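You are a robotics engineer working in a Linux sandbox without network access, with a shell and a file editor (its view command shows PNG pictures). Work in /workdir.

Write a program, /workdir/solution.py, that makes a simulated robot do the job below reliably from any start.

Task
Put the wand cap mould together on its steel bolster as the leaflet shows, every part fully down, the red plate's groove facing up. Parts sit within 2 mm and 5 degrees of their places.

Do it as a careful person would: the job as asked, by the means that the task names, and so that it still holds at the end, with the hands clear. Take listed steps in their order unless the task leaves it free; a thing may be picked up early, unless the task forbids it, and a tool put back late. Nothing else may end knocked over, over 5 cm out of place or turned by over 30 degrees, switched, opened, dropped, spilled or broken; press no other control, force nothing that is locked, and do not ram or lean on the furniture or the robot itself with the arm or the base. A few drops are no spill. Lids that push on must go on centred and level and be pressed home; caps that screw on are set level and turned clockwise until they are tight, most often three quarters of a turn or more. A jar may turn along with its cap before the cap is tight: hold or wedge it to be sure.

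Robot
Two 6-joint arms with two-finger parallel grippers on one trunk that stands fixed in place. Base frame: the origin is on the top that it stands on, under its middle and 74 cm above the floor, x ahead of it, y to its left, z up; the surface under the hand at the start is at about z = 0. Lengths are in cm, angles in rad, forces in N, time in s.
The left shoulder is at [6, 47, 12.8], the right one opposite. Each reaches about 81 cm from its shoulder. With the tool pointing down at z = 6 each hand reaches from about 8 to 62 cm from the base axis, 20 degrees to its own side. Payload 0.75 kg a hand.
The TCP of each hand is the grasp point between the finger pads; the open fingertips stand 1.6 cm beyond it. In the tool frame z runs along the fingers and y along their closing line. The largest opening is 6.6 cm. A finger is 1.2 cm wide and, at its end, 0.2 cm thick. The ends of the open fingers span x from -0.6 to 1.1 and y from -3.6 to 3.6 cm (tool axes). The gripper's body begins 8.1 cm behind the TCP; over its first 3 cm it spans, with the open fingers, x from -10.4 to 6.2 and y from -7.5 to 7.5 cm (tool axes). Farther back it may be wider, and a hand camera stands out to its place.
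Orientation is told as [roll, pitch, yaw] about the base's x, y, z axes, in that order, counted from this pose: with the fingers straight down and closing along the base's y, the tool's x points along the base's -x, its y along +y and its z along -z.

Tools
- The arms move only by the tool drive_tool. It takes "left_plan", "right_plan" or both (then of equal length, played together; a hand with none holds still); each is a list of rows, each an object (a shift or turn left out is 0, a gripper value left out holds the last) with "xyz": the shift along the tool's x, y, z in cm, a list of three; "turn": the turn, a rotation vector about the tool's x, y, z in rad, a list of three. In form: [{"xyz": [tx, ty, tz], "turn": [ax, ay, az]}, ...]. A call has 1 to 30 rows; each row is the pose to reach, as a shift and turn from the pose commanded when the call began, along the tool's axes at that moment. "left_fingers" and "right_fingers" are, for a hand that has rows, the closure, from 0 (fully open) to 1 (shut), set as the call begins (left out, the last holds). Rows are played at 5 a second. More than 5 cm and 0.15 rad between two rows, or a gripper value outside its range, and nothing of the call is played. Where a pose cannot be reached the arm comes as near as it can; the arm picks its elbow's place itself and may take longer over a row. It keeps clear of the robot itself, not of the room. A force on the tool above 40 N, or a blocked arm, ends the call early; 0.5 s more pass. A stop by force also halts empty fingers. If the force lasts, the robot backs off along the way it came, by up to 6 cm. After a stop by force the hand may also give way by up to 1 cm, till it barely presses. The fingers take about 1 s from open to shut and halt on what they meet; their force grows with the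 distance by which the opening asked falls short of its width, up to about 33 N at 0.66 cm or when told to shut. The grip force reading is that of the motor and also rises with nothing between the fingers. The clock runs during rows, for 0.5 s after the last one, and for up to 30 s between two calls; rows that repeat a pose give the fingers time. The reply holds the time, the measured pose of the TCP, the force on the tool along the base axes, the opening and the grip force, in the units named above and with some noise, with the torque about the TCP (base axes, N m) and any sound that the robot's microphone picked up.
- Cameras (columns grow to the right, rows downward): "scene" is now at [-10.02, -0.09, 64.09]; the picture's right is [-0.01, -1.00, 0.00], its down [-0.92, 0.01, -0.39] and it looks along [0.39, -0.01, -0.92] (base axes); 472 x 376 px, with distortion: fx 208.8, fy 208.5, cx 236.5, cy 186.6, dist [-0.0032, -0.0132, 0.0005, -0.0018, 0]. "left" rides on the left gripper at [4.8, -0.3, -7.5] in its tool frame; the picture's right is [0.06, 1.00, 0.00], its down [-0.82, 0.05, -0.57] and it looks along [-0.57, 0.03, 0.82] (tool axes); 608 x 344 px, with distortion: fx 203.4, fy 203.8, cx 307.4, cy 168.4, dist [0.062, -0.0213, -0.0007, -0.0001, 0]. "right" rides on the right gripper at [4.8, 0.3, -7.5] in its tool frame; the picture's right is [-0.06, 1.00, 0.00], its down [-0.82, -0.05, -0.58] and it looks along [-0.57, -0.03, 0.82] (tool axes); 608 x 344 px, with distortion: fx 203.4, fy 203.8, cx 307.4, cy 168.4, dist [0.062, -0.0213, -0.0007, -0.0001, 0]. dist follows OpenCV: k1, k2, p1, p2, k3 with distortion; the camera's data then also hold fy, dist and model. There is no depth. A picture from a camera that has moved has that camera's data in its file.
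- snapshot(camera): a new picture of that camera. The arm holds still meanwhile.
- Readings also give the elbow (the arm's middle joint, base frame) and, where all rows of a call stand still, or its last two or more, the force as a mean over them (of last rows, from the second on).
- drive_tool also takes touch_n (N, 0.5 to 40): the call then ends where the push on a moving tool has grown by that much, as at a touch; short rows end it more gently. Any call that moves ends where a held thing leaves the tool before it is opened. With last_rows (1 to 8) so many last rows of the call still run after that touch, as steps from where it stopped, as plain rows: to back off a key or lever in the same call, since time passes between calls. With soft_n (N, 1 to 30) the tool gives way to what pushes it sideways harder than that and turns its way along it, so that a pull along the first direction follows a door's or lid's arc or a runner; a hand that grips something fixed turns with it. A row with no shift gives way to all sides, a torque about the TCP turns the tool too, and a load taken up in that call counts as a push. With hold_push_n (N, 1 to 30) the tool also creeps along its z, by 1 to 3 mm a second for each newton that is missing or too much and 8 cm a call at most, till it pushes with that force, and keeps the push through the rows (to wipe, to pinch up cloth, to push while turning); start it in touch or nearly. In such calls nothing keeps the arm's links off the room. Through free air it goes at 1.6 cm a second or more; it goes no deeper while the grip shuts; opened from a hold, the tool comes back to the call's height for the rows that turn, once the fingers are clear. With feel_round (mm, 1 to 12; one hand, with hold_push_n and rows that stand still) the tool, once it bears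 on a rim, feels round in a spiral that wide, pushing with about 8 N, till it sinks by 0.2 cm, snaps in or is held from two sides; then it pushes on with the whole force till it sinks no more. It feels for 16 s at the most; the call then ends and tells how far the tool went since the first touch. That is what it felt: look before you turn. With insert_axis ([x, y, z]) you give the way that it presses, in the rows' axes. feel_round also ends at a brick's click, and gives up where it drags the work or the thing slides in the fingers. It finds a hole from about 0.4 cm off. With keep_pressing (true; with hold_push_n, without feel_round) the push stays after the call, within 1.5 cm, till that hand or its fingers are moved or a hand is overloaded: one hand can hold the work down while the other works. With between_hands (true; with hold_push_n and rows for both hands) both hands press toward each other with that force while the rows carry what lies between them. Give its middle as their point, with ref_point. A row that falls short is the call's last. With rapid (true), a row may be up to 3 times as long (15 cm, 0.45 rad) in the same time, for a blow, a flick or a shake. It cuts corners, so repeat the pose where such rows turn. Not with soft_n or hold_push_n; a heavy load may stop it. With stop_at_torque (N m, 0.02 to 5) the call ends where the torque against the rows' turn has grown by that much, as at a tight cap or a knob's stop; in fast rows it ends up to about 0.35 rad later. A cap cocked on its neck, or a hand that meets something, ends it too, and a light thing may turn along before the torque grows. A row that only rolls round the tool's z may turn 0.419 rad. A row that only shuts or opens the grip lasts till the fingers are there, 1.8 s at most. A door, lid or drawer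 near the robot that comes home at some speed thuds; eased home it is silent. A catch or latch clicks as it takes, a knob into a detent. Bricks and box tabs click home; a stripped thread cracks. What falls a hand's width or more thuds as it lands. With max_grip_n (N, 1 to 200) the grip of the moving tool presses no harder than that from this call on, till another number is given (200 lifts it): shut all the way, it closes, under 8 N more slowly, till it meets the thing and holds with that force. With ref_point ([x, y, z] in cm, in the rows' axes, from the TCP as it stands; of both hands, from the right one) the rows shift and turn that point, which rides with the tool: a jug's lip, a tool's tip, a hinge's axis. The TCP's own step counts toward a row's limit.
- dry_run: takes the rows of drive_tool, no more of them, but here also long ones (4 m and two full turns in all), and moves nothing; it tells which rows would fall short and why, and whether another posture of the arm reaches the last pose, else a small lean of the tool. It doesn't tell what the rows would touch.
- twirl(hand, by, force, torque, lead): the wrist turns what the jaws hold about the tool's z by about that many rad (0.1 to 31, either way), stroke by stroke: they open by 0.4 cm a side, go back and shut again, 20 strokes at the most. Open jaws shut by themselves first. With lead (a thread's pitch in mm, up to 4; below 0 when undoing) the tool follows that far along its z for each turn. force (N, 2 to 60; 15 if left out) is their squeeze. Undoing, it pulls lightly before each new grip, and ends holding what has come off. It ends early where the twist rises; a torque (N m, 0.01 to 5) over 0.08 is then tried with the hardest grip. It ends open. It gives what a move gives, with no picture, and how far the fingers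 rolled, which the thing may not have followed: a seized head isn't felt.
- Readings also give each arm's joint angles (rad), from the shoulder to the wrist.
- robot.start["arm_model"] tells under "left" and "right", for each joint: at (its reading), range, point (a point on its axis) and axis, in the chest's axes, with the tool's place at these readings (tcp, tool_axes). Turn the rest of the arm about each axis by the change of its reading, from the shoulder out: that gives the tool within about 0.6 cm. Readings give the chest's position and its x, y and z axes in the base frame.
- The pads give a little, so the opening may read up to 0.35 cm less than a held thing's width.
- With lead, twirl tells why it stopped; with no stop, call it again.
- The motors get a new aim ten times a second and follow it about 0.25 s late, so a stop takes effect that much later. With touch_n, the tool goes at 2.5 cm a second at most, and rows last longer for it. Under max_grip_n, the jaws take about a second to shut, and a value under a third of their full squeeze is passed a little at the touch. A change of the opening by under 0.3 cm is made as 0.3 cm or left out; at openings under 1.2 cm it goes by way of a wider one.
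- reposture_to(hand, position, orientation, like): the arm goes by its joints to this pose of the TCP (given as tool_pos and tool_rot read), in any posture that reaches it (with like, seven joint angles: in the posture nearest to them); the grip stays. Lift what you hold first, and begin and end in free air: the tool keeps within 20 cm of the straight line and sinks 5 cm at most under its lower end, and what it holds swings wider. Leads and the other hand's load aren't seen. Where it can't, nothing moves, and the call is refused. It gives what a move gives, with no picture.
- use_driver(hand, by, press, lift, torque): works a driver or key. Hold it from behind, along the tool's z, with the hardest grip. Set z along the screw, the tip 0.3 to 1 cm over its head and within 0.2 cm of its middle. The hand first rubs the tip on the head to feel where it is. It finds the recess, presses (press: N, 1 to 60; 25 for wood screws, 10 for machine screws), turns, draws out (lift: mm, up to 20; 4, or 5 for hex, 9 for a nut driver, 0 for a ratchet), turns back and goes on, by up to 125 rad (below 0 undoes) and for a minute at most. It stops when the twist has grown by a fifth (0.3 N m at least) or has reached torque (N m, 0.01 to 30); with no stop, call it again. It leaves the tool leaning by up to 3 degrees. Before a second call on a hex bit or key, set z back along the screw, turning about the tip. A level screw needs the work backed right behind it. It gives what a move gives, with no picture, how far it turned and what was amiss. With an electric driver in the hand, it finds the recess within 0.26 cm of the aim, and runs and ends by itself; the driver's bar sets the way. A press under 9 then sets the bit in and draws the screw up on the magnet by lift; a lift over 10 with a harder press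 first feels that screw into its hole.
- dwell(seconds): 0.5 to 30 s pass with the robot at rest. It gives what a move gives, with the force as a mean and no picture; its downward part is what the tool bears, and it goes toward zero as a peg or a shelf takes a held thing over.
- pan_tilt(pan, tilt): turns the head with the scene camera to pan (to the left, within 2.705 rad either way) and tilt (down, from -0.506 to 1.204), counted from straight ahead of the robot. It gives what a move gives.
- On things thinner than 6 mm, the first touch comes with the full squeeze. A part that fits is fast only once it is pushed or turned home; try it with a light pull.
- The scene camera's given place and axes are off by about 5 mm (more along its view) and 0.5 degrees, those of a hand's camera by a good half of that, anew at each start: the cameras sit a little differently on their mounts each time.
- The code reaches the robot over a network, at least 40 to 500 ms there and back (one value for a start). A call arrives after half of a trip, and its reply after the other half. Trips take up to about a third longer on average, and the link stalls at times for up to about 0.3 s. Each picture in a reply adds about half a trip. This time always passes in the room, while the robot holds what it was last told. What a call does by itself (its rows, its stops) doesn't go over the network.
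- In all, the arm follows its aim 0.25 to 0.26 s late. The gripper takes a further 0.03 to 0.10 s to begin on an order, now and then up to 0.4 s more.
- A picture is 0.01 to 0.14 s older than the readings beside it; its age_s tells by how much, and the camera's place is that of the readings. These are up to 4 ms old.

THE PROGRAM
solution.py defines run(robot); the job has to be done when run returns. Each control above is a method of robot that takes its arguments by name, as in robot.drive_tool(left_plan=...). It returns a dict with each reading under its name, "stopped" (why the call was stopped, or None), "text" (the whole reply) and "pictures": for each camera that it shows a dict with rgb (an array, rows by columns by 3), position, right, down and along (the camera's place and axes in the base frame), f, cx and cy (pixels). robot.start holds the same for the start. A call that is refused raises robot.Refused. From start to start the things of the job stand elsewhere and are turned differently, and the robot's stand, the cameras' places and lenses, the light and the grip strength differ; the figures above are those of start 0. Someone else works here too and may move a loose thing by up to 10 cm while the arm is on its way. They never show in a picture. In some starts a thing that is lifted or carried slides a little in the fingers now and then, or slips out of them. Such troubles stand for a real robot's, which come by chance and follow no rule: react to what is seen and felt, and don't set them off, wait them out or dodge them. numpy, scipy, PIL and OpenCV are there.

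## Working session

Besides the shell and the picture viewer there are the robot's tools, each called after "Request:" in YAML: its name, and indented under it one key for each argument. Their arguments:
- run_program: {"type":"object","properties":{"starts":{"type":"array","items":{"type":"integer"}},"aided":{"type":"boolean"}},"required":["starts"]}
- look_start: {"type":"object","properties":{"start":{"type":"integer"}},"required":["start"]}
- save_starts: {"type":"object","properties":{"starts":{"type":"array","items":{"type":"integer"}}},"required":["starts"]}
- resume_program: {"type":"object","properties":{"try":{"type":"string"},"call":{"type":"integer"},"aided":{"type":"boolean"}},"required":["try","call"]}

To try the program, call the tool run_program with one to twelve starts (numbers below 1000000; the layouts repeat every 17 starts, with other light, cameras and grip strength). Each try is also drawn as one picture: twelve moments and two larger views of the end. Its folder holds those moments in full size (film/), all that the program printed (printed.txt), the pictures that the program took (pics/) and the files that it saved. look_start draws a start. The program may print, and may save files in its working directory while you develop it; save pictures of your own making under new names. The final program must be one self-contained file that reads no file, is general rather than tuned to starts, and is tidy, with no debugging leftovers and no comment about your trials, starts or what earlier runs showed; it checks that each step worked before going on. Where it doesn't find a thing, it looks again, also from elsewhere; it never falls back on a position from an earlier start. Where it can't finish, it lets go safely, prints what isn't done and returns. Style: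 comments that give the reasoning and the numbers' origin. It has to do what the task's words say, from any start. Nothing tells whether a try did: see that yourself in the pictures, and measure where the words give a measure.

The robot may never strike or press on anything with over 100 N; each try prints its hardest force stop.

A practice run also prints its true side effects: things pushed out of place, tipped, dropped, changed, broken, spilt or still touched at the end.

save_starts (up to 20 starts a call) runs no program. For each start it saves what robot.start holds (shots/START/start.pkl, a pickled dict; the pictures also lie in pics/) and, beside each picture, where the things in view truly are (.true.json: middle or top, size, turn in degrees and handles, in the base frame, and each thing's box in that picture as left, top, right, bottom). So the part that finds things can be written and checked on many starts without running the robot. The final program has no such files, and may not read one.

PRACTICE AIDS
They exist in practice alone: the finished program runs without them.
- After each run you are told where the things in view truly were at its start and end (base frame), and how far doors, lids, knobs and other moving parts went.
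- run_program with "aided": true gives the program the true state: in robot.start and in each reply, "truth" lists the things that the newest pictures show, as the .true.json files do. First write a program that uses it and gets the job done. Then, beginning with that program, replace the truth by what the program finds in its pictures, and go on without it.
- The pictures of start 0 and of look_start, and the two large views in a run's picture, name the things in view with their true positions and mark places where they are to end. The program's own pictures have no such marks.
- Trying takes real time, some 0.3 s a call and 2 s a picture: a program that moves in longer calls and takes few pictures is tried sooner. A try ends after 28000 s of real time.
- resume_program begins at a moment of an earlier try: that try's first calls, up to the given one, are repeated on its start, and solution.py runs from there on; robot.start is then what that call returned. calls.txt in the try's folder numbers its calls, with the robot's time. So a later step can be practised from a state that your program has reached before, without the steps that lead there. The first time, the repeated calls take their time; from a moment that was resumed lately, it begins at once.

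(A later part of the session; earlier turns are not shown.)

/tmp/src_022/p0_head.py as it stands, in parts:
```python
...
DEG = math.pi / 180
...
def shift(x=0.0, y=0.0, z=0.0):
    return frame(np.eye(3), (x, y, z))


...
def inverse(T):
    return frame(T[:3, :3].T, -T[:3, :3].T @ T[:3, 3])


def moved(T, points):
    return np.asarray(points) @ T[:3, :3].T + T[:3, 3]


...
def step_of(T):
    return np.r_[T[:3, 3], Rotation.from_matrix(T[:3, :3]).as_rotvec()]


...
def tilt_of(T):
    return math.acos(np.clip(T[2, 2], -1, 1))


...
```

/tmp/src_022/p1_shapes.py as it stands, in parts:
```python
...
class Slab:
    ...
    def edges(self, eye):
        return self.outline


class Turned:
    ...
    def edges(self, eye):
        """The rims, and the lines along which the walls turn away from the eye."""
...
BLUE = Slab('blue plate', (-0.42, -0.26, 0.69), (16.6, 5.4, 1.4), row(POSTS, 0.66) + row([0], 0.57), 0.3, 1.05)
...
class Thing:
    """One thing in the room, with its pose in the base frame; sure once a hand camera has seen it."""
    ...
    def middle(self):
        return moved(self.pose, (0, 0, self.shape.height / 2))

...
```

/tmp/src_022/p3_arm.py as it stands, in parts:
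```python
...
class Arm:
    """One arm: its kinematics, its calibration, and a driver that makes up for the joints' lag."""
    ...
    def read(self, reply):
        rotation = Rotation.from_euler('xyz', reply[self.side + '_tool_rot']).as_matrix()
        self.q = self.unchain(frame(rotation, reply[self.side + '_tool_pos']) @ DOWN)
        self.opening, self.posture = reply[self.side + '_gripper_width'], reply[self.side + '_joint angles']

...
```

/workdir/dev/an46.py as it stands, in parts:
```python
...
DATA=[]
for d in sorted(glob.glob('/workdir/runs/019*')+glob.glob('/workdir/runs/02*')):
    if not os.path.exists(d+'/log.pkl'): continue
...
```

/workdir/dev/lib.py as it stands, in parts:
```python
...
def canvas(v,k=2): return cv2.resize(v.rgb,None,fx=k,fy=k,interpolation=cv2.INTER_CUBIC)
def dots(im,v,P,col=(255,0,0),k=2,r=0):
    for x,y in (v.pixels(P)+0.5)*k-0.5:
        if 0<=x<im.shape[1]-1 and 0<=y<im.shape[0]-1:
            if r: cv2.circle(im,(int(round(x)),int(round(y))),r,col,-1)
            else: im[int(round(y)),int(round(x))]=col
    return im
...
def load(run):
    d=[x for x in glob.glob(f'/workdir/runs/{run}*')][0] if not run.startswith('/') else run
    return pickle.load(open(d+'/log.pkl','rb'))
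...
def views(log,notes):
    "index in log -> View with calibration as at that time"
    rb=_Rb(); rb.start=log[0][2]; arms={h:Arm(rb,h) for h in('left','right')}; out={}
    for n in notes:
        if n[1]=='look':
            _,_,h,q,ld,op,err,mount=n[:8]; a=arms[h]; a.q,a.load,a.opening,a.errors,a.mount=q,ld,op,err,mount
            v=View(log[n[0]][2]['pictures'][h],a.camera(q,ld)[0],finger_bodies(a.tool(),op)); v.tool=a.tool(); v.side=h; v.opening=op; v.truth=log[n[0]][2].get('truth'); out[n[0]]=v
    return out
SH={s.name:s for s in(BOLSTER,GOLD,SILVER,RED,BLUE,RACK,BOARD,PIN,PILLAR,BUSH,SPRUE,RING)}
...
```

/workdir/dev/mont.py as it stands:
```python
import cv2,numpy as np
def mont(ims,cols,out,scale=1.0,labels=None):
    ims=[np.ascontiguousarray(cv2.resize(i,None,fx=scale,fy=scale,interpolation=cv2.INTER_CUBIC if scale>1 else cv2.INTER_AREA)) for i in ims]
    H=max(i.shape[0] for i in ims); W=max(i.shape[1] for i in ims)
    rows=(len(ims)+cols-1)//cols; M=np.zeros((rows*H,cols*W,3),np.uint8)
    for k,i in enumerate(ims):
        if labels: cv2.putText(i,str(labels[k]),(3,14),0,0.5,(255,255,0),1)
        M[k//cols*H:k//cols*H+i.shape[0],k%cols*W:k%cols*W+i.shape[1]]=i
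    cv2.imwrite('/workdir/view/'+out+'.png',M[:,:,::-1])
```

```bash
cd /workdir && export OMP_NUM_THREADS=1; for s in 53 54 58 62 63 64 65 66 67; do echo "== $s"; python dev/show.py 022_start$s 0 9999 -lower -cal -scan -mould -guess | grep -E " offset | pushed " | cut -c1-120; done; python dev/show.py 022_start66 0 9999 -lower -cal -scan -guess | grep -E "pin|trouble|mould" | cut -c1-170 | sed -n 1,110p
```

```text
== 53
823 offset ring [ 0.   -0.16  0.01 -0.1 ]
839 pushed [-0.    0.19] 0.23 5.19 [ 0.01 -0.06 -0.02]
848 offset ring [-0.02  0.02 -0.02 -0.04]
== 54
818 offset ring [ 0.05 -0.24  0.06 -0.2 ]
832 pushed [-0.08  0.34] 0.23 5.18 [ 0.11 -0.01 -0.04]
841 offset ring [-0.07  0.02 -0.03 -0.01]
== 58
871 offset ring [ 0.17 -0.08  0.12 -0.05]
883 pushed [-0.23  0.1 ] 0.22 5.19 [ 0.06 -0.   -0.1 ]
892 offset ring [-0.02 -0.    0.03 -0.04]
== 62
938 offset ring [ 0.03 -0.    0.07 -0.01]
== 63
858 offset ring [0.18 0.   0.15 0.04]
870 pushed [-0.26 -0.02] 0.23 5.21 [-0.01 -0.11 -0.04]
879 offset ring [-0.07 -0.02 -0.01 -0.02]
== 64
775 offset ring [-0.03 -0.09 -0.03 -0.1 ]
== 65
958 offset ring [ 0.11 -0.14  0.09 -0.09]
972 pushed [-0.15  0.18] 0.20 5.18 [-0.09  0.11 -0.02]
980 offset ring [-0.05  0.01 -0.01  0.01]
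== 66
1403 offset ring [0.29 0.12 0.22 0.07]
1418 pushed [-0.41 -0.15] 0.21 5.17 [ 0.18 -0.14  0.  ]
1427 offset ring [0.09 0.09 0.15 0.08]
1441 pushed [-0.24 -0.17] 0.26 5.28 [ 0.08 -0.04 -0.05]
1450 offset ring [ 0.07 -0.    0.1   0.04]
== 67
808 offset ring [-0.03 -0.23 -0.04 -0.14]
824 pushed [0.05 0.29] 0.21 5.18 [-0.06 -0.06 -0.1 ]
832 offset ring [-0.01  0.09 -0.   -0.  ]
129 fit mould bolster @[29.23  3.97  0.09]t0 0.96 [-0.01 -0.    0.09 -0.06 -0.04 -0.04] 116
132 fit mould bolster @[29.24  4.01 -0.02]t0 0.91 [-0.06  0.   -0.02 -0.04  0.02  0.12] 117
152 fit mould bolster @[29.2   3.99 -0.05]t0 0.97 [-0.04 -0.03 -0.05 -0.07 -0.21  0.08] 224
180 fit mould bolster @[29.2   3.95 -0.  ]t0 0.85 [ 0.01 -0.03 -0.   -0.04  0.04  0.  ] 118
183 fit mould bolster @[29.24  3.99 -0.03]t0 0.99 [-0.04  0.01 -0.03 -0.02  0.12  0.  ] 176
199 fit mould bolster @[29.29  3.97 -0.05]t0 0.99 [-0.02  0.06 -0.05  0.19 -0.03 -0.05] 210
204 plan core pin right @[44.39 -5.07 -0.02]t0 @[-0.7   0.03  4.  ]t160
209 fit pre core pin @[44.45 -5.11 -0.08]t0 0.70 [ 0.06 -0.04 -0.06 -0.03  0.07 -5.2 ] 1.23
217 fit pre core pin @[44.43 -5.14 -0.19]t0 0.66 [-0.01 -0.03 -0.11 -0.03  0.11 -0.96] 1.23
218 shut core pin 1.50
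225 fit grip core pin @[37.29  2.76  4.65]t0 0.82 [-0.12  0.05  0.03  0.07 -0.37  0.  ]
225 fit mould bolster @[29.29  3.97  0.06]t0 0.92 [-0.02  0.06  0.06 -0.11 -0.06 -0.16] 113
228 fit mould bolster @[29.25  3.97 -0.01]t0 0.95 [-0.02  0.02 -0.01 -0.14 -0.19 -0.03] 129
241 fit slid core pin @[29.41  7.95  1.54]t5 0.72 [ 0.17  0.04 -0.1   0.12 -6.77  0.01]
241 fit grip core pin @[29.43  8.33  1.38]t0 0.54 [ 0.2   0.04  0.05  0.17 -1.47  0.03]
241 lowered core pin 0.58 0.10 [1.5999999999999999] @[ 0.31 -0.08  0.61]t0
248 fit mould bolster @[29.24  3.94 -0.08]t0 1.00 [ 0.01  0.01 -0.08 -0.21 -0.17  0.  ] 124
248 fit seat core pin @[29.32  7.88  0.68]t2 0.72 [-0.03  0.02 -0.12 -1.46 -0.37  0.  ] 0.98
254 plan core pin right @[ 23.93 -31.35   0.01]t0 @[0.48 0.36 4.09]t168
257 fit pre core pin @[ 23.85 -31.35  -0.05]t0 0.70 [-0.08  0.   -0.06  0.06  0.15  0.1 ] 1.07
266 fit pre core pin @[ 23.79 -31.37  -0.06]t1 0.79 [-0.07 -0.02 -0.01 -0.16  0.34 -1.73] 0.97
267 shut core pin 1.48
273 fit grip core pin @[37.22  0.16  4.78]t1 0.86 [-0.04  0.07  0.09  0.13  0.22  0.03]
273 fit mould bolster @[29.3   3.97  0.04]t0 0.96 [-0.02  0.07  0.04 -0.14 -0.09 -0.17] 109
276 fit mould bolster @[29.28  3.96 -0.  ]t0 0.85 [-0.01  0.05 -0.   -0.06 -0.16 -0.1 ] 93
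286 fit slid core pin @[29.37  5.33  2.26]t7 0.76 [ 0.09  0.01 -0.07 -0.06 -8.13 -0.01]
286 fit grip core pin @[29.44  5.77  2.17]t1 0.59 [ 0.16  0.01  0.01 -0.04 -1.85 -0.01]
286 lowered core pin 1.34 0.10 [1.5999999999999999] @[-0.3  -0.16  1.37]t1
290 fit slid core pin @[21.11  5.29  5.16]t8 0.88 [ 0.11  0.01 -0.1   0.07 -8.54  0.01]
290 fit grip core pin @[21.11  5.29  5.16]t8 0.88 [ 0.11  0.01 -0.1   0.07 -8.54  0.01]
290 fit mould bolster @[29.29  3.96 -0.05]t0 0.99 [-0.01  0.06 -0.05 -0.04 -0.05  0.02] 82
293 fit mould bolster @[29.28  4.01 -0.03]t0 0.85 [-0.06  0.05 -0.03 -0.09 -0.27 -0.03] 107
305 fit slid core pin @[29.36  5.4   1.4 ]t4 0.80 [ 0.11  0.02 -0.03  0.09 -5.52  0.04]
305 fit grip core pin @[29.41  5.76  1.34]t1 0.68 [ 0.19  0.02  0.07  0.07 -0.51  0.03]
305 lowered core pin 0.55 0.10 [1.5999999999999999] @[-0.29 -0.13  0.56]t1
312 fit mould bolster @[29.26  3.96 -0.03]t0 0.99 [-0.01  0.03 -0.03 -0.07 -0.12 -0.1 ] 138
312 fit seat core pin @[29.29  5.22  0.71]t1 0.76 [ 0.03  0.04 -0.09 -1.12 -0.69  0.  ] 0.94
317 plan core pin right @[ 16.09 -36.55  -0.  ]t0 @[0.53 0.47 4.  ]t160
321 fit pre core pin @[ 16.03 -36.5   -0.  ]t0 0.74 [-0.06  0.05 -0.   -0.03  0.18 -0.08] 0.95
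328 fit pre core pin @[ 16.   -36.5   -0.01]t0 0.80 [-0.03  0.   -0.   -0.01  0.2  -0.2 ] 1.01
329 shut core pin 1.48
334 fit grip core pin @[21.23 -1.98  4.91]t1 0.78 [-0.05  0.06 -0.02  0.01 -0.09  0.02]
334 fit mould bolster @[29.22  3.99 -0.09]t0 0.98 [-0.03 -0.01 -0.09 -0.08 -0.09  0.11] 91
337 fit mould bolster @[29.25  4.04 -0.05]t0 0.95 [-0.09  0.02 -0.05  0.02 -0.14 -0.01] 78
348 fit slid core pin @[29.31  2.75  2.31]t6 0.77 [ 0.08  0.02 -0.14  0.07 -7.37  0.03]
348 fit grip core pin @[29.23  3.23  2.22]t0 0.60 [ 0.14  0.03 -0.04  0.01 -0.67  0.  ]
348 lowered core pin 1.38 0.10 [1.5999999999999999] @[-0.32 -0.15  1.47]t0
352 fit slid core pin @[37.15  2.17  4.9 ]t7 0.82 [ 0.04  0.02 -0.04  0.1  -7.35  0.04]
352 fit grip core pin @[37.15  2.17  4.9 ]t7 0.82 [ 0.04  0.02 -0.04  0.1  -7.35  0.04]
352 fit mould bolster @[29.3   3.97  0.07]t0 0.92 [-0.02  0.07  0.07 -0.11 -0.06 -0.12] 101
355 fit mould bolster @[29.2   4.03 -0.05]t0 0.92 [-0.08 -0.03 -0.05 -0.04 -0.01  0.11] 89
365 fit grip core pin @[29.2   3.47  2.34]t2 0.71 [ 0.27  0.01 -0.04  0.09  0.68  0.04]
365 lowered core pin 1.41 0.10 [1.5999999999999999] @[-0.51 -0.27  1.57]t2
369 fit grip core pin @[37.25  2.61  4.95]t1 0.70 [0.24 0.01 0.02 0.05 0.55 0.02]
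369 fit mould bolster @[29.29  3.97  0.07]t0 0.89 [-0.02  0.06  0.07 -0.14 -0.08 -0.07] 100
372 fit mould bolster @[29.23  4.   -0.09]t0 0.89 [-0.05 -0.   -0.09 -0.01  0.01  0.04] 86
381 fit slid core pin @[29.33  2.35  2.43]t11 0.56 [ -0.01   0.01  -0.32  -0.34 -12.45  -0.15]
381 fit grip core pin @[29.37  3.38  2.24]t2 0.67 [ 0.15  0.   -0.02  0.02  0.77  0.01]
381 lowered core pin 1.44 0.10 [1.5999999999999999] @[-0.4  -0.36  1.54]t2
385 fit grip core pin @[21.09  3.16  4.92]t1 0.72 [ 0.1  -0.01  0.07 -0.02  1.07 -0.02]
385 fit mould bolster @[29.25  4.   -0.09]t0 0.95 [-0.05  0.02 -0.09 -0.07 -0.11  0.15] 79
388 fit mould bolster @[29.25  4.   -0.07]t0 0.92 [-0.04  0.02 -0.07 -0.04 -0.1   0.07] 85
396 fit grip core pin @[29.34  3.58  2.13]t3 0.73 [0.14 0.   0.06 0.04 0.73 0.02]
396 lowered core pin 1.36 0.10 [1.5999999999999999] @[-0.66 -0.34  1.38]t2
400 fit grip core pin @[37.46  2.8   4.83]t1 0.77 [0.11 0.   0.12 0.06 0.74 0.03]
400 fit mould bolster @[29.28  3.98  0.07]t0 0.90 [-0.02  0.05  0.07 -0.14 -0.07 -0.1 ] 98
403 fit mould bolster @[29.24  4.02 -0.05]t0 0.89 [-0.07  0.01 -0.05 -0.01 -0.12  0.03] 84
413 fit grip core pin @[29.36  3.65  2.05]t2 0.76 [0.12 0.   0.1  0.02 0.9  0.02]
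413 lowered core pin 1.31 0.10 [1.5999999999999999] @[-0.52 -0.34  1.28]t2
417 fit grip core pin @[36.99  2.78  4.74]t1 0.73 [ 0.08  0.    0.17 -0.02  0.96 -0.01]
417 fit mould bolster @[29.28  3.99  0.06]t0 0.92 [-0.04  0.05  0.06 -0.09 -0.05 -0.13] 100
420 fit mould bolster @[29.23  3.99 -0.09]t0 0.94 [-0.03 -0.   -0.09  0.   -0.08  0.01] 74
429 fit grip core pin @[29.37  3.32  2.03]t2 0.79 [ 0.04 -0.01  0.09  0.04  0.48 -0.01]
429 lowered core pin 1.35 0.10 [1.5999999999999999] @[-0.53 -0.34  1.29]t2
435 fit grip core pin @[ 19.02 -36.08   4.77]t1 0.75 [ 0.03 -0.    0.07 -0.05  0.51 -0.02]
453 trouble the core pin did not go in, and was put down to be gripped anew
455 plan core pin right @[ 19. -36.   0.]t0 @[0.42 0.42 4.09]t168
458 fit pre core pin @[ 18.21 -37.01  -0.03]t0 0.32 [-0.79 -1.01 -0.03  0.13  0.08  0.31] 0.63
458 plan core pin right @[ 18.21 -37.01  -0.03]t0 @[0.42 0.42 4.09]t168
461 fit pre core pin @[ 18.05 -37.31  -0.03]t0 0.32 [-0.16 -0.3   0.    0.11 -0.02 -0.1 ] 0.63
469 fit pre core pin @[ 17.75 -37.28  -0.02]t0 0.32 [-0.3   0.03  0.    0.    0.07  0.98] 0.50
469 trouble the core pin is not where it was
593 plan core pin right @[ 36.36 -43.63  -0.02]t0 @[0.59 0.09 4.09]t168
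596 fit pre core pin @[ 36.34 -43.56  -0.05]t0 0.67 [-0.02  0.08 -0.03  0.07  0.01  3.94] 1.08
605 fit pre core pin @[ 36.3  -43.56  -0.07]t0 0.72 [-0.04  0.   -0.02 -0.04  0.4  -1.72] 1.01
606 shut core pin 1.50
612 fit grip core pin @[37.09  2.75  4.76]t1 0.75 [-0.08  0.08  0.11  0.13  0.5   0.06]
612 fit mould bolster @[29.26  4.03  0.01]t0 0.94 [-0.04  0.1   0.01 -0.06 -0.08 -0.11] 108
615 fit mould bolster @[29.21  4.01 -0.06]t0 0.95 [-0.02  0.05 -0.06 -0.04 -0.03 -0.03] 84
624 fit grip core pin @[29.3   3.09  2.25]t1 0.79 [-0.02  0.02  0.04  0.22  0.32  0.05]
624 lowered core pin 1.56 0.10 [1.5999999999999999] @[-0.22  0.21  1.52]t1
628 fit grip core pin @[37.25  2.78  5.  ]t1 0.78 [-0.03  0.02  0.07  0.33  0.1   0.07]
628 fit mould bolster @[29.26  4.03  0.03]t0 0.93 [-0.04  0.09  0.03 -0.08 -0.06 -0.19] 99
631 fit mould bolster @[29.21  4.02 -0.04]t0 0.88 [-0.02  0.05 -0.04 -0.03 -0.   -0.09] 77
642 fit slid core pin @[29.17  3.03  0.92]t1 0.67 [ 0.12  0.01 -0.05  0.04  0.86  0.01]
642 fit grip core pin @[29.19  2.97  0.89]t1 0.67 [ 0.09  0.01 -0.02 -0.09  0.18 -0.02]
642 lowered core pin 0.09 0.10 [1.5999999999999999] @[-0.1   0.03  0.13]t1
649 fit mould bolster @[29.18  4.   -0.03]t0 0.93 [-0.    0.02 -0.03 -0.06 -0.03 -0.12] 108
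649 fit seat core pin @[29.14  2.72  0.71]t1 0.65 [-0.02  0.   -0.09 -1.26  0.16 -0.  ] 0.97
771 trouble no core pin is to be found
877 plan core pin right @[ 18.73 -36.13   1.16]t94 @[-0.74  0.    2.39]t60
880 fit pre core pin @[ 18.48 -36.02   1.11]t94 0.54 [ 0.04 -0.25  0.12  3.61  0.01  0.28] 0.90
888 fit pre core pin @[ 18.45 -36.1    1.09]t95 0.71 [ 0.02  0.04  0.07 -0.63  0.05 -0.05] 1.12
889 shut core pin 1.50
894 fit grip core pin @[ 19.55 -32.07   5.47]t94 0.70 [-0.04  0.07  0.1  -0.16  0.21  0.18]
913 plan core pin right @[ 19.6  -32.25   1.13]t94 @[-1.07  0.    3.78]t135
917 fit pre core pin @[ 19.73 -31.91   1.1 ]t95 0.75 [ 0.05  0.31 -0.18  0.48  0.33  0.04] 1.11
928 fit pre core pin @[ 19.63 -31.91   1.12]t95 0.75 [-0.02 -0.08 -0.06  0.01  0.33  0.  ] 1.10
929 shut core pin 1.50
935 fit grip core pin @[ 20.76 -31.9    4.69]t1 0.79 [ 0.04  0.07 -0.12 -0.27  0.2  -0.26]
```

```bash
cd /workdir && export OMP_NUM_THREADS=1; python - <<'E'
exec(open('/workdir/dev/lib.py').read())
log,notes=load('022_start66')
for i in (217,225,228,241,266,273,276,286,290,293,305,334,337,348,352,355,365,369,381,385,396,413,429,435,458,612,615,624,628,631,642):
    tr=[t for t in log[i][2].get('truth') or [] if 'pin' in t['name']]
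    print(i,[(t['centre'],t['tilt']) for t in tr if t['centre'][2]!=3.1 and (t['centre'][2]!=2.3)])
print([t for t in log[241][2]['truth'] if 'bolster' in t['name']])
print([ (n[0],step_of(inverse(Arm(type('R',(),{'start':log[0][2]}),n[2]).told_mount)@n[7]).round(3)) for n in notes if n[1]=='look' and n[0] in(225,)])
E
python dev/show.py 022_start66 273 286 -cal -scan -guess | cut -c1-150;  python dev/show.py 022_start66 pics 273 286 290 334 348 352 365 369 429
```

```text
217 []
225 [([37.1, 2.4, 7.1], 1)]
228 [([29.4, 7.8, 6.7], 1)]
241 [([29.2, 7.8, 3.7], 6)]
266 []
273 [([36.9, -0.2, 7.3], 1)]
276 [([29.0, 5.3, 6.7], 1)]
286 [([29.2, 5.3, 4.6], 7)]
290 [([20.9, 5.4, 7.4], 8)]
293 [([29.2, 4.9, 6.4], 1)]
305 [([29.1, 5.2, 3.7], 6)]
334 [([20.9, -2.2, 7.2], 2)]
337 [([29.2, 2.4, 6.7], 1)]
348 [([29.0, 2.7, 4.6], 5)]
352 [([36.8, 2.1, 7.3], 7)]
355 [([29.0, 2.5, 6.6], 1)]
365 [([29.0, 2.8, 4.6], 6)]
369 [([37.0, 1.9, 7.3], 7)]
381 [([29.1, 2.5, 4.5], 9)]
385 [([20.8, 2.4, 7.2], 10)]
396 [([29.0, 2.5, 4.5], 14)]
413 [([29.0, 2.4, 4.5], 19)]
429 [([29.0, 2.0, 4.6], 22)]
435 [([19.2, -35.7, 7.3], 24)]
458 [([16.5, -37.6, 0.9], 95)]
612 [([36.9, 2.3, 7.1], 1), ([16.5, -37.6, 0.9], 95)]
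615 [([29.2, 2.6, 6.6], 1), ([16.5, -37.6, 0.9], 95)]
624 [([29.1, 2.7, 4.6], 1), ([16.5, -37.6, 0.9], 95)]
628 [([37.0, 2.4, 7.5], 1), ([16.5, -37.6, 0.9], 95)]
631 [([29.1, 2.5, 6.8], 0), ([16.5, -37.6, 0.9], 95)]
642 [([29.0, 2.5, 3.3], 3), ([16.5, -37.6, 0.9], 95)]
[{'name': 'mould bolster', 'centre': [29.1, 3.7, 1.2], 'size': [19.0, 8.4, 2.4], 'yaw': -92.0, 'tilt': 0, 'foot_top_z': [0.0, 2.4]}]
[(225, array([-0.252, -0.042, -0.203, -0.   , -0.001, -0.001]))]
273 fit grip core pin @[37.22  0.16  4.78]t1 0.86 [-0.04  0.07  0.09  0.13  0.22  0.03]
273 fit mould bolster @[29.3   3.97  0.04]t0 0.96 [-0.02  0.07  0.04 -0.14 -0.09 -0.17] 109
276 fit mould bolster @[29.28  3.96 -0.  ]t0 0.85 [-0.01  0.05 -0.   -0.06 -0.16 -0.1 ] 93
276 lower [-0.04  0.26  3.57] 0
277 lower [ 0.07 -0.13  2.56] -0.12
278 lower [ 0.07 -0.1   2.21] 0.03
279 lower [-0.01 -0.01  1.93] 0.02
280 lower [-0.08 -0.08  1.54] -0.09
281 lower [ 0.   -0.03  1.34] 0.10
282 lower [ 0.01 -0.04  1.32] 0.37
283 lower [0.05 0.01 1.32] 0.68
284 lower [0.06 0.08 1.32] 0.97
285 lower [0.08 0.27 1.34] 1.30
286 fit slid core pin @[29.37  5.33  2.26]t7 0.76 [ 0.09  0.01 -0.07 -0.06 -8.13 -0.01]
286 fit grip core pin @[29.44  5.77  2.17]t1 0.59 [ 0.16  0.01  0.01 -0.04 -1.85 -0.01]
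286 lowered core pin 1.34 0.10 [1.5999999999999999] @[-0.3  -0.16  1.37]t1
```

View /workdir/view/a.png

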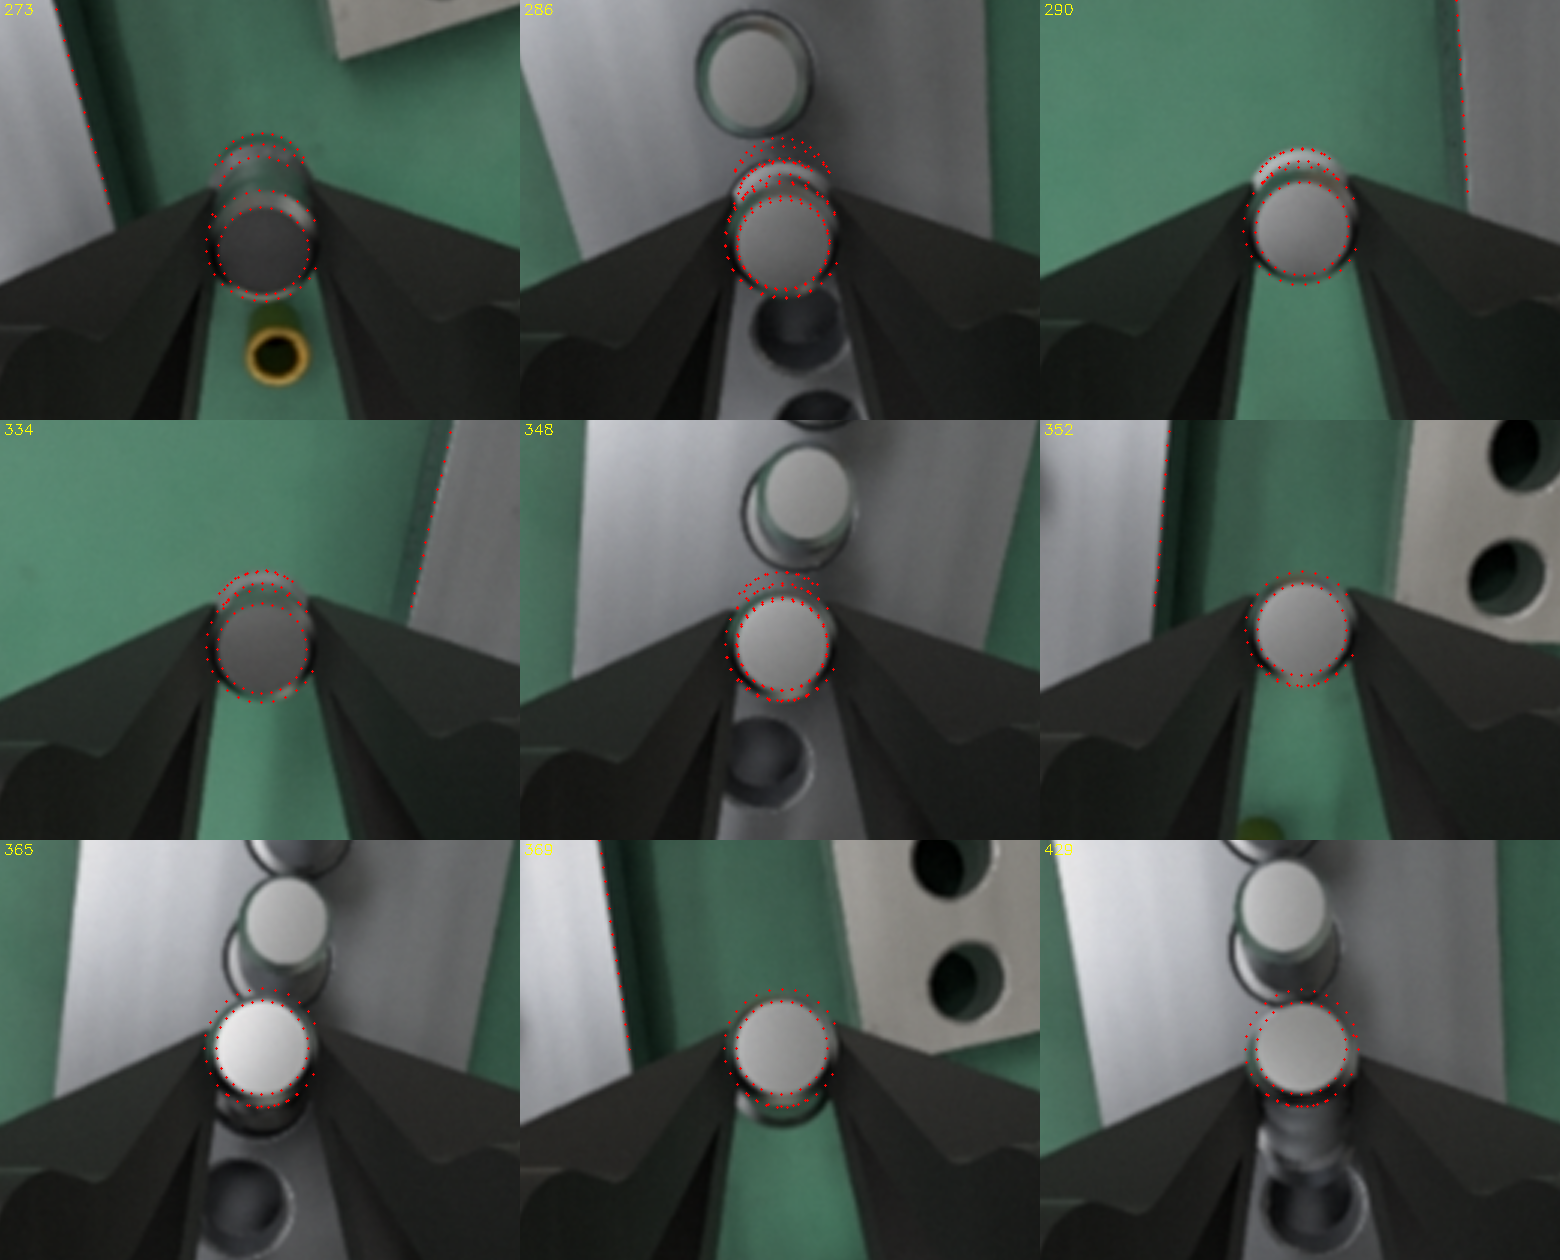

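```bash
cd /workdir && export OMP_NUM_THREADS=1; cat > dev/an54.py <<'E'
exec(open('/workdir/dev/lib.py').read())
import collections
S=collections.Counter(); M=collections.Counter()
for r in sorted(glob.glob('/workdir/runs/01[89]*')+glob.glob('/workdir/runs/02*')):
    try: log,notes=load(r)
    except Exception: continue
    seq=[];ys=collections.defaultdict(list); side=None; first=False; lows=[]
    for n in notes:
        if n[1]=='plan': lean=180-tilt_of(n[5])/DEG; first=True; side=n[3]
        if n[1]=='fit' and n[2]=='grip' and first and SH[n[3]].round: ys[side].append(n[6][1]); first=False
        if n[1]=='lower': lows.append(n)
        if n[1]=='lowered':
            _,_,name,h,end,gates,sits=n; ok=h<max(gates[-1]-0.9,end+0.3)
            st=max([l[3] for l in lows if abs(l[2][2]-gates[0])<0.45] or [0])
            S[name]+=1; M[name]+=not ok
            if name in('core pin','guide pillar') or not ok: seq.append(('%s'%name[-3:])+('' if ok else 'X')+('(%.1f,l%.0f)'%(st,lean) if st>0.3 or not ok else ''))
            lows=[]
    print(r[-11:],' '.join(seq),{k:round(float(np.median(v)),2) for k,v in ys.items()})
print(S,M)
E
python dev/an54.py
```

```text
018_start34 lar lar pin pin pin(0.8,l12) pin(0.4,l12) ushX(1.2,l20) {'right': 0.03, 'left': -0.01}
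018_start35 lar lar pin pin(0.5,l12) pin(0.6,l12) pin {'right': -0.01, 'left': -0.05}
018_start39 larX(1.4,l27) lar lar pin pin pin pin {'right': 0.07}
018_start41 lar lar pin pin(0.9,l20) pin pin {'right': -0.01, 'left': -0.07}
018_start44 lar lar pin pin pin pin {'right': 0.03, 'left': 0.05}
018_start46 lar lar pin pin pin pin {'right': -0.0}
019_start36 lar(0.3,l20) lar pin pin pin pin {'right': 0.06, 'left': 0.02}
019_start37 lar lar pin(0.3,l20) pin(0.6,l12) pin pin {'right': -0.0, 'left': -0.03}
019_start38 lar lar pin pin pin pin {'right': -0.02}
019_start40 lar(0.3,l27) lar pin pin pin pin {'right': 0.06}
019_start42 lar lar pin(0.4,l20) pin pin(0.4,l20) pin {'right': 0.05}
019_start43 lar lar pin pin pin pin {'right': -0.0, 'left': -0.01}
019_start45 lar lar pin pin pin pin {'right': -0.0, 'left': 0.0}
019_start47 lar lar pin pin pin pin {'left': 0.06, 'right': 0.06}
019_start48 lar lar pin pin pin pin {'right': 0.04, 'left': 0.06}
019_start49 lar(0.3,l35) lar pin pin pin(0.7,l20) pin {'right': -0.01, 'left': 0.01}
019_start50 lar lar pinX(1.1,l12) pinX(1.1,l12) pin(0.7,l12) pin pin pin {'right': 0.0, 'left': -0.04}
020_start40 lar lar pin pin pin pin(0.4,l12) {'right': 0.06, 'left': 0.01}
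020_start42 lar lar pin(0.4,l20) pin(0.6,l12) pin pin(0.5,l20) ushX(1.2,l12) {'right': 0.04}
020_start43 lar lar pin pin pin pin {'right': -0.0}
020_start48 lar(0.4,l27) lar pin pin pin pin {'right': 0.05, 'left': 0.05}
021_start51 larX(1.5,l35) lar lar pin pin(0.5,l20) pin pin(0.3,l12) ushX(1.4,l20) {'right': -0.0, 'left': -0.03}
021_start52 lar lar pin pin pin pin {'right': 0.01, 'left': -0.02}
021_start53 lar lar pin pin pin pin ushX(0.1,l12) {'right': -0.02, 'left': -0.02}
021_start54 lar(0.3,l27) lar pin pin(0.6,l12) pin pin {'right': -0.03}
021_start55 lar lar pin pin pin pin {'right': -0.04, 'left': 0.01}
021_start56 lar lar pin pin pin pin {'right': 0.01}
021_start57 lar lar pin(0.6,l20) pin pin pin ingX(0.0,l16) {'right': 0.04, 'left': 0.04}
021_start58 lar lar pinX(1.2,l12) pin pin(0.4,l20) pin {'right': -0.01, 'left': -0.0}
021_start59 lar lar pin(0.3,l20) pin(0.5,l12) pin pin {'right': 0.07}
021_start60 lar(0.5,l20) lar pin pin pin pin {'right': 0.02}
021_start61 lar(0.3,l35) lar pinX(0.7,l12) pin pin(0.4,l20) pin pin(0.8,l20) {'right': 0.04, 'left': 0.01}
021_start62  {}
022_start53 lar lar pin pin pin pin {'right': -0.03, 'left': -0.02}
022_start54 lar lar pin(0.5,l20) pin pin pin {'right': -0.01}
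022_start58 lar lar pin pinX(1.1,l20) pinX(1.1,l20) pinX(1.1,l20) pin(0.4,l20) pin pin {'right': -0.0, 'left': -0.02}
022_start62 lar lar pin pin pin pin {'right': 0.05, 'left': 0.04}
022_start63 lar lar pin pin pin pin {'right': 0.05}
022_start64 lar lar pin pin pin pin(0.4,l20) {'left': -0.01, 'right': -0.02}
022_start65 lar(0.3,l27) lar pin pin pin pin(0.7,l12) ushX(0.1,l12) ushX(1.4,l12) ushX(1.2,l12) ushX(1.2,l12) ushX(1.2,l12) ingX(0.2,l16) {'right': 0.05, 'left': -0.0}
022_start66 lar lar pin(1.0,l20) pinX(1.3,l12) pin(0.8,l12) pinX(1.1,l20) pinX(1.1,l20) pinX(0.9,l20) pinX(0.9,l20) pinX(0.9,l20) pinX(1.1,l20) pinX(1.1,l12) pin(0.5,l12) pin(0.4,l12) {'right': 0.07, 'left': 0.11}
022_start67 lar lar pin(0.7,l12) pin pin pin {'right': 0.0, 'left': 0.0}
Counter({'core pin': 178, 'guide pillar': 84, 'guide bush': 78, 'sprue bush': 45, 'locating ring': 41, 'gold plate': 38, 'silver plate': 38, 'red plate': 38, 'blue plate': 36}) Counter({'core pin': 15, 'sprue bush': 9, 'guide pillar': 2, 'locating ring': 2, 'gold plate': 0, 'silver plate': 0, 'guide bush': 0, 'red plate': 0, 'blue plate': 0})
```

```bash
cd /workdir && export OMP_NUM_THREADS=1; cat > dev/an55.py <<'E'
exec(open('/workdir/dev/lib.py').read())
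run,key=sys.argv[1:3]
log,notes=load(run)
def tr(i):
    T=log[i][2].get('truth') or []
    ref=[t for t in T if ('blue top' if 'sprue' in key else 'bolster') in t['name']]
    out=[(t['centre'],t['tilt']) for t in T if key.split()[0] in t['name'] and (t['centre'][2]>3.15)]
    return out,[(t['centre'],t['yaw']) for t in ref]
on=False
for n in notes:
    if n[1]=='plan': on=key in n[2]; 
    if not on: continue
    if n[1]=='plan': print(n[0],'PLAN',n[3],'lean %.0f'%(180-tilt_of(n[5])/DEG))
    if n[1]=='lower' and n[2][2]<2.0: print('     ',n[0],n[2].round(2),'%.2f'%n[3])
    if n[1]=='fit' and n[2] in('grip','slid'): print(n[0],n[2],Thing(SH[n[3]],n[4]).middle().round(2),'t%.0f'%(tilt_of(n[4])/DEG),'%.2f'%n[5],np.r_[n[6][:3],n[6][3:]/DEG].round(2),tr(n[0]))
    if n[1]=='fit' and n[2]=='mould': print(n[0],'mould',n[4][:3,3].round(2),'%.2f'%n[5],n[7],tr(n[0])[0])
    if n[1]=='lowered': print(n[0],'LOWERED %.2f'%n[3],n[6][:3,3].round(2),'t%.0f'%(tilt_of(n[6])/DEG))
E
python dev/an55.py 022_start65 sprue | cut -c1-190
```

```text
769 PLAN right lean 12
788 grip [22.4  -2.5  12.05] t0 0.91 [-0.03  0.04  0.06 -0.02 -0.28 -0.02] ([([22.6, -2.6, 12.1], 1)], [([30.6, 2.4, 7.3], 92.0)])
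788 mould [30.39  2.38  0.05] 0.86 72 [([22.6, -2.6, 12.1], 1)]
791 mould [30.37  2.68  0.38] 0.79 82 [([30.5, 2.3, 11.6], 1)]
      793 [-0.12 -0.18  1.69] -0.23
      794 [-0.02 -0.12  1.66] 0.01
      795 [0.09 0.08 1.71] 0.09
      796 [ 0.03 -0.05  1.65] -0.02
      797 [ 0.04 -0.01  1.33] -0.02
      798 [-0.03 -0.05  0.93] -0.10
      799 [-0.03 -0.03  0.79] 0.16
      800 [0.06 0.18 0.76] 0.56
      801 [0.08 0.24 0.75] 0.97
      802 [0.09 0.27 0.75] 1.37
803 grip [30.52  2.96  9.3 ] t1 0.73 [ 0.    0.02 -0.04  0.03 -0.36 -0.  ] ([([30.6, 2.9, 9.4], 2)], [([30.6, 2.4, 7.3], 92.0)])
803 LOWERED 0.75 [-0.22 -0.15  0.78] t1
807 grip [38.31  2.78 11.98] t0 0.87 [ 0.01  0.01 -0.03 -0.03 -0.47 -0.01] ([([38.4, 2.8, 12.1], 1)], [([30.6, 2.4, 7.3], 92.0)])
807 mould [30.46  2.4   0.04] 0.93 81 [([38.4, 2.8, 12.1], 1)]
810 mould [30.39  2.59  0.22] 0.94 83 [([30.6, 2.5, 11.1], 1)]
      813 [-0.06 -0.01  1.51] -0.34
      814 [-0.06  0.01  1.02] -0.19
      815 [0.02 0.15 0.96] 0.25
      816 [0.05 0.17 0.95] 0.54
      817 [0.08 0.2  0.95] 0.84
      818 [0.08 0.21 0.95] 1.13
      819 [0.1  0.24 0.95] 1.43
820 grip [30.55  2.82  9.3 ] t2 0.70 [ 0.    0.01 -0.02  0.01  0.03 -0.  ] ([([30.6, 2.8, 9.4], 3)], [([30.6, 2.4, 7.3], 92.0)])
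820 LOWERED 0.95 [-0.22 -0.15  0.97] t2
824 grip [38.28  2.8  11.85] t0 0.82 [ 0.01  0.   -0.02 -0.05 -0.35 -0.01] ([([38.4, 2.9, 12.0], 1)], [([30.6, 2.4, 7.3], 92.0)])
824 mould [30.46  2.39  0.03] 0.94 82 [([38.4, 2.9, 12.0], 1)]
827 mould [30.41  2.63  0.25] 0.90 82 [([30.7, 2.5, 11.0], 1)]
      828 [-0.04  0.    1.93] -0.13
      829 [-0.   -0.07  1.65] 0.02
      830 [ 0.07 -0.    1.34] -0.01
      831 [-0.    0.05  0.94] -0.10
      832 [0.04 0.11 0.93] 0.29
      833 [0.05 0.16 0.94] 0.60
      834 [0.06 0.19 0.94] 0.90
      835 [0.07 0.21 0.93] 1.19
836 grip [30.65  2.86  9.29] t2 0.74 [-0.    0.01 -0.01  0.01  0.21 -0.  ] ([([30.7, 2.8, 9.4], 2)], [([30.6, 2.4, 7.3], 92.0)])
836 LOWERED 0.93 [-0.18 -0.14  0.94] t2
840 grip [38.47  2.79 12.13] t0 0.84 [ 0.    0.   -0.   -0.02 -0.08 -0.01] ([([38.5, 2.9, 12.2], 1)], [([30.6, 2.4, 7.3], 92.0)])
840 mould [30.47  2.41  0.04] 0.92 85 [([38.5, 2.9, 12.2], 1)]
843 mould [30.41  2.67  0.27] 0.88 82 [([30.7, 2.4, 11.2], 0)]
      845 [-0.06 -0.04  1.58] -0.20
      846 [0.05 0.14 1.46] 0.18
      847 [0.03 0.02 1.17] -0.25
      848 [0.05 0.06 1.  ] 0.13
      849 [0.08 0.16 0.92] 0.35
      850 [0.08 0.2  0.92] 0.65
      851 [0.09 0.23 0.92] 0.95
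      852 [0.09 0.25 0.91] 1.25
853 grip [30.42  2.91  9.28] t2 0.72 [-0.01  0.02  0.01 -0.01 -0.02 -0.01] ([([30.5, 2.9, 9.4], 3)], [([30.6, 2.5, 7.3], 92.0)])
853 LOWERED 0.91 [-0.22 -0.15  0.9 ] t2
857 grip [38.21  2.77 12.17] t0 0.84 [ 0.    0.    0.   -0.   -0.07  0.  ] ([([38.3, 2.8, 12.3], 1)], [([30.6, 2.5, 7.3], 92.0)])
857 mould [30.47  2.46  0.05] 0.94 83 [([38.3, 2.8, 12.3], 1)]
860 mould [30.41  2.7   0.25] 0.87 83 [([30.7, 2.6, 11.1], 1)]
      862 [0.02 0.01 1.59] -0.18
      863 [0.01 0.04 1.4 ] 0.11
      864 [ 0.06 -0.02  1.02] 0.03
      865 [-0.01  0.11  0.95] 0.26
      866 [0.04 0.18 0.95] 0.56
      867 [0.05 0.2  0.95] 0.86
      868 [0.06 0.22 0.95] 1.16
869 grip [30.53  3.06  9.31] t2 0.77 [ 0.    0.01 -0.02 -0.03  0.05 -0.01] ([([30.6, 3.0, 9.4], 2)], [([30.6, 2.5, 7.3], 92.0)])
869 LOWERED 0.95 [-0.17 -0.15  0.97] t2
873 grip [38.44  2.88 12.31] t0 0.78 [ 0.    0.    0.   -0.02 -0.09 -0.  ] ([([38.5, 2.9, 12.4], 1)], [([30.6, 2.5, 7.3], 92.0)])
873 mould [30.47  2.46  0.04] 0.92 86 [([38.5, 2.9, 12.4], 1)]
876 mould [30.42  2.72  0.3 ] 0.83 84 [([30.7, 2.5, 11.4], 1)]
      879 [0.19 0.2  2.  ] 0.16
      880 [ 0.02 -0.12  1.37] -0.33
      881 [-0.06 -0.    1.22] -0.11
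      882 [ 0.02 -0.09  0.75] -0.17
      883 [ 0.01 -0.12  0.35] -0.02
      884 [ 0.05 -0.06  0.11] 0.06
885 grip [30.54  2.58  8.54] t0 0.78 [ 0.    0.01 -0.03 -0.03  0.03 -0.  ] ([([30.6, 2.6, 8.6], 1)], [([30.6, 2.6, 7.3], 92.0)])
885 LOWERED 0.11 [-0.02  0.08  0.13] t0
892 mould [30.43  2.58 -0.  ] 1.00 110 [([30.6, 2.6, 8.1], 0)]
```

```bash
cd /workdir && export OMP_NUM_THREADS=1; cat > dev/an56.py <<'E'
exec(open('/workdir/dev/lib.py').read())
log,notes=load('022_start65'); V=views(log,notes); ims=[]
for i in (807,810):
    v=V[i]; P=[n[4] for n in notes if n[0]==i and n[1]=='fit' and n[2]=='mould'][0]@shift(z=6.6)
    im=canvas(v,2); e=v.edges(BLUE,P,[]); dots(im,v,moved(P,e[:,:3]),(255,255,0),2,1); ims.append(im)
mont(ims,1,'a',1,['807','810'])
import collections
R=collections.defaultdict(list)
for r in sorted(glob.glob('/workdir/runs/019*')+glob.glob('/workdir/runs/02*')):
    log,notes=load(r); name=None; k=0; prev=None
    for n in notes:
        if n[1]=='plan': name=n[2]; k=0
        if n[1]=='lowered': k=9
        if n[1]=='fit' and n[2]=='mould' and name and SH[name].round:
            k+=1
            if k==1: prev=n
            if k==2: R[name].append(np.r_[(n[4]-prev[4])[:3,3],prev[4][2,3],n[4][2,3],n[7]])
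for k,v in R.items():
    v=np.array(v); print(k,len(v),'mean',v.mean(0).round(2),'sd',v.std(0).round(2))
print(np.array(R['sprue bush']).round(2))
E
python dev/an56.py
```

```text
guide pillar 70 mean [ -0.01   0.01  -0.01  -0.01  -0.02 125.64] sd [ 0.03  0.03  0.05  0.05  0.03 31.38]
core pin 140 mean [-0.    0.01 -0.01 -0.03 -0.04 94.46] sd [ 0.03  0.03  0.05  0.05  0.03 23.6 ]
guide bush 64 mean [ -0.01   0.01  -0.06   0.07   0.02 192.17] sd [ 0.05  0.07  0.12  0.1   0.07 49.06]
sprue bush 30 mean [ 0.02  0.03  0.01 -0.01  0.   95.03] sd [ 0.07  0.12  0.15  0.09  0.12 11.67]
locating ring 47 mean [-0.02 -0.01 -0.02 -0.01 -0.03 81.57] sd [ 0.06  0.1   0.15  0.1   0.11 37.51]
[[ -0.02  -0.02  -0.1    0.08  -0.03  90.  ]
 [  0.09   0.15  -0.03   0.    -0.03  92.  ]
 [ -0.03   0.11  -0.12  -0.01  -0.12 112.  ]
 [  0.03   0.01   0.01  -0.04  -0.04  86.  ]
 [  0.01  -0.05  -0.13   0.06  -0.07  86.  ]
 [  0.03   0.01   0.15  -0.2   -0.04 115.  ]
 [  0.01  -0.07   0.02   0.02   0.04  96.  ]
 [  0.03   0.13  -0.01   0.08   0.06  99.  ]
 [  0.27  -0.13  -0.31   0.35   0.05 111.  ]
 [ -0.04   0.27   0.28  -0.04   0.24  89.  ]
 [ -0.01  -0.01   0.01  -0.03  -0.02  86.  ]
 [  0.02   0.07   0.     0.     0.01  80.  ]
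 [ -0.01   0.02   0.28  -0.07   0.21  95.  ]
 [  0.11  -0.19  -0.06  -0.04  -0.1  101.  ]
 [ -0.06   0.26   0.33  -0.1    0.22  80.  ]
 [ -0.02   0.18  -0.1    0.    -0.1  108.  ]
 [  0.     0.    -0.05   0.05   0.01 120.  ]
 [  0.2    0.06   0.05  -0.07  -0.02 116.  ]
 [ -0.02  -0.    -0.04  -0.03  -0.07  84.  ]
 [  0.03   0.06   0.07  -0.17  -0.1   96.  ]
 [ -0.01   0.11   0.16  -0.06   0.1   95.  ]
 [ -0.03  -0.08  -0.11  -0.06  -0.17  86.  ]
 [  0.01   0.01  -0.     0.01   0.    88.  ]
 [ -0.03  -0.02  -0.17   0.08  -0.09  82.  ]
 [ -0.01  -0.18  -0.1    0.03  -0.07  94.  ]
 [  0.02  -0.05  -0.14  -0.    -0.14  97.  ]
 [  0.05   0.01   0.04  -0.08  -0.05 112.  ]
 [ -0.03   0.3    0.33   0.05   0.38  82.  ]
 [  0.03   0.07   0.04  -0.02   0.02  92.  ]
 [  0.02  -0.03  -0.01   0.01  -0.    81.  ]]
```

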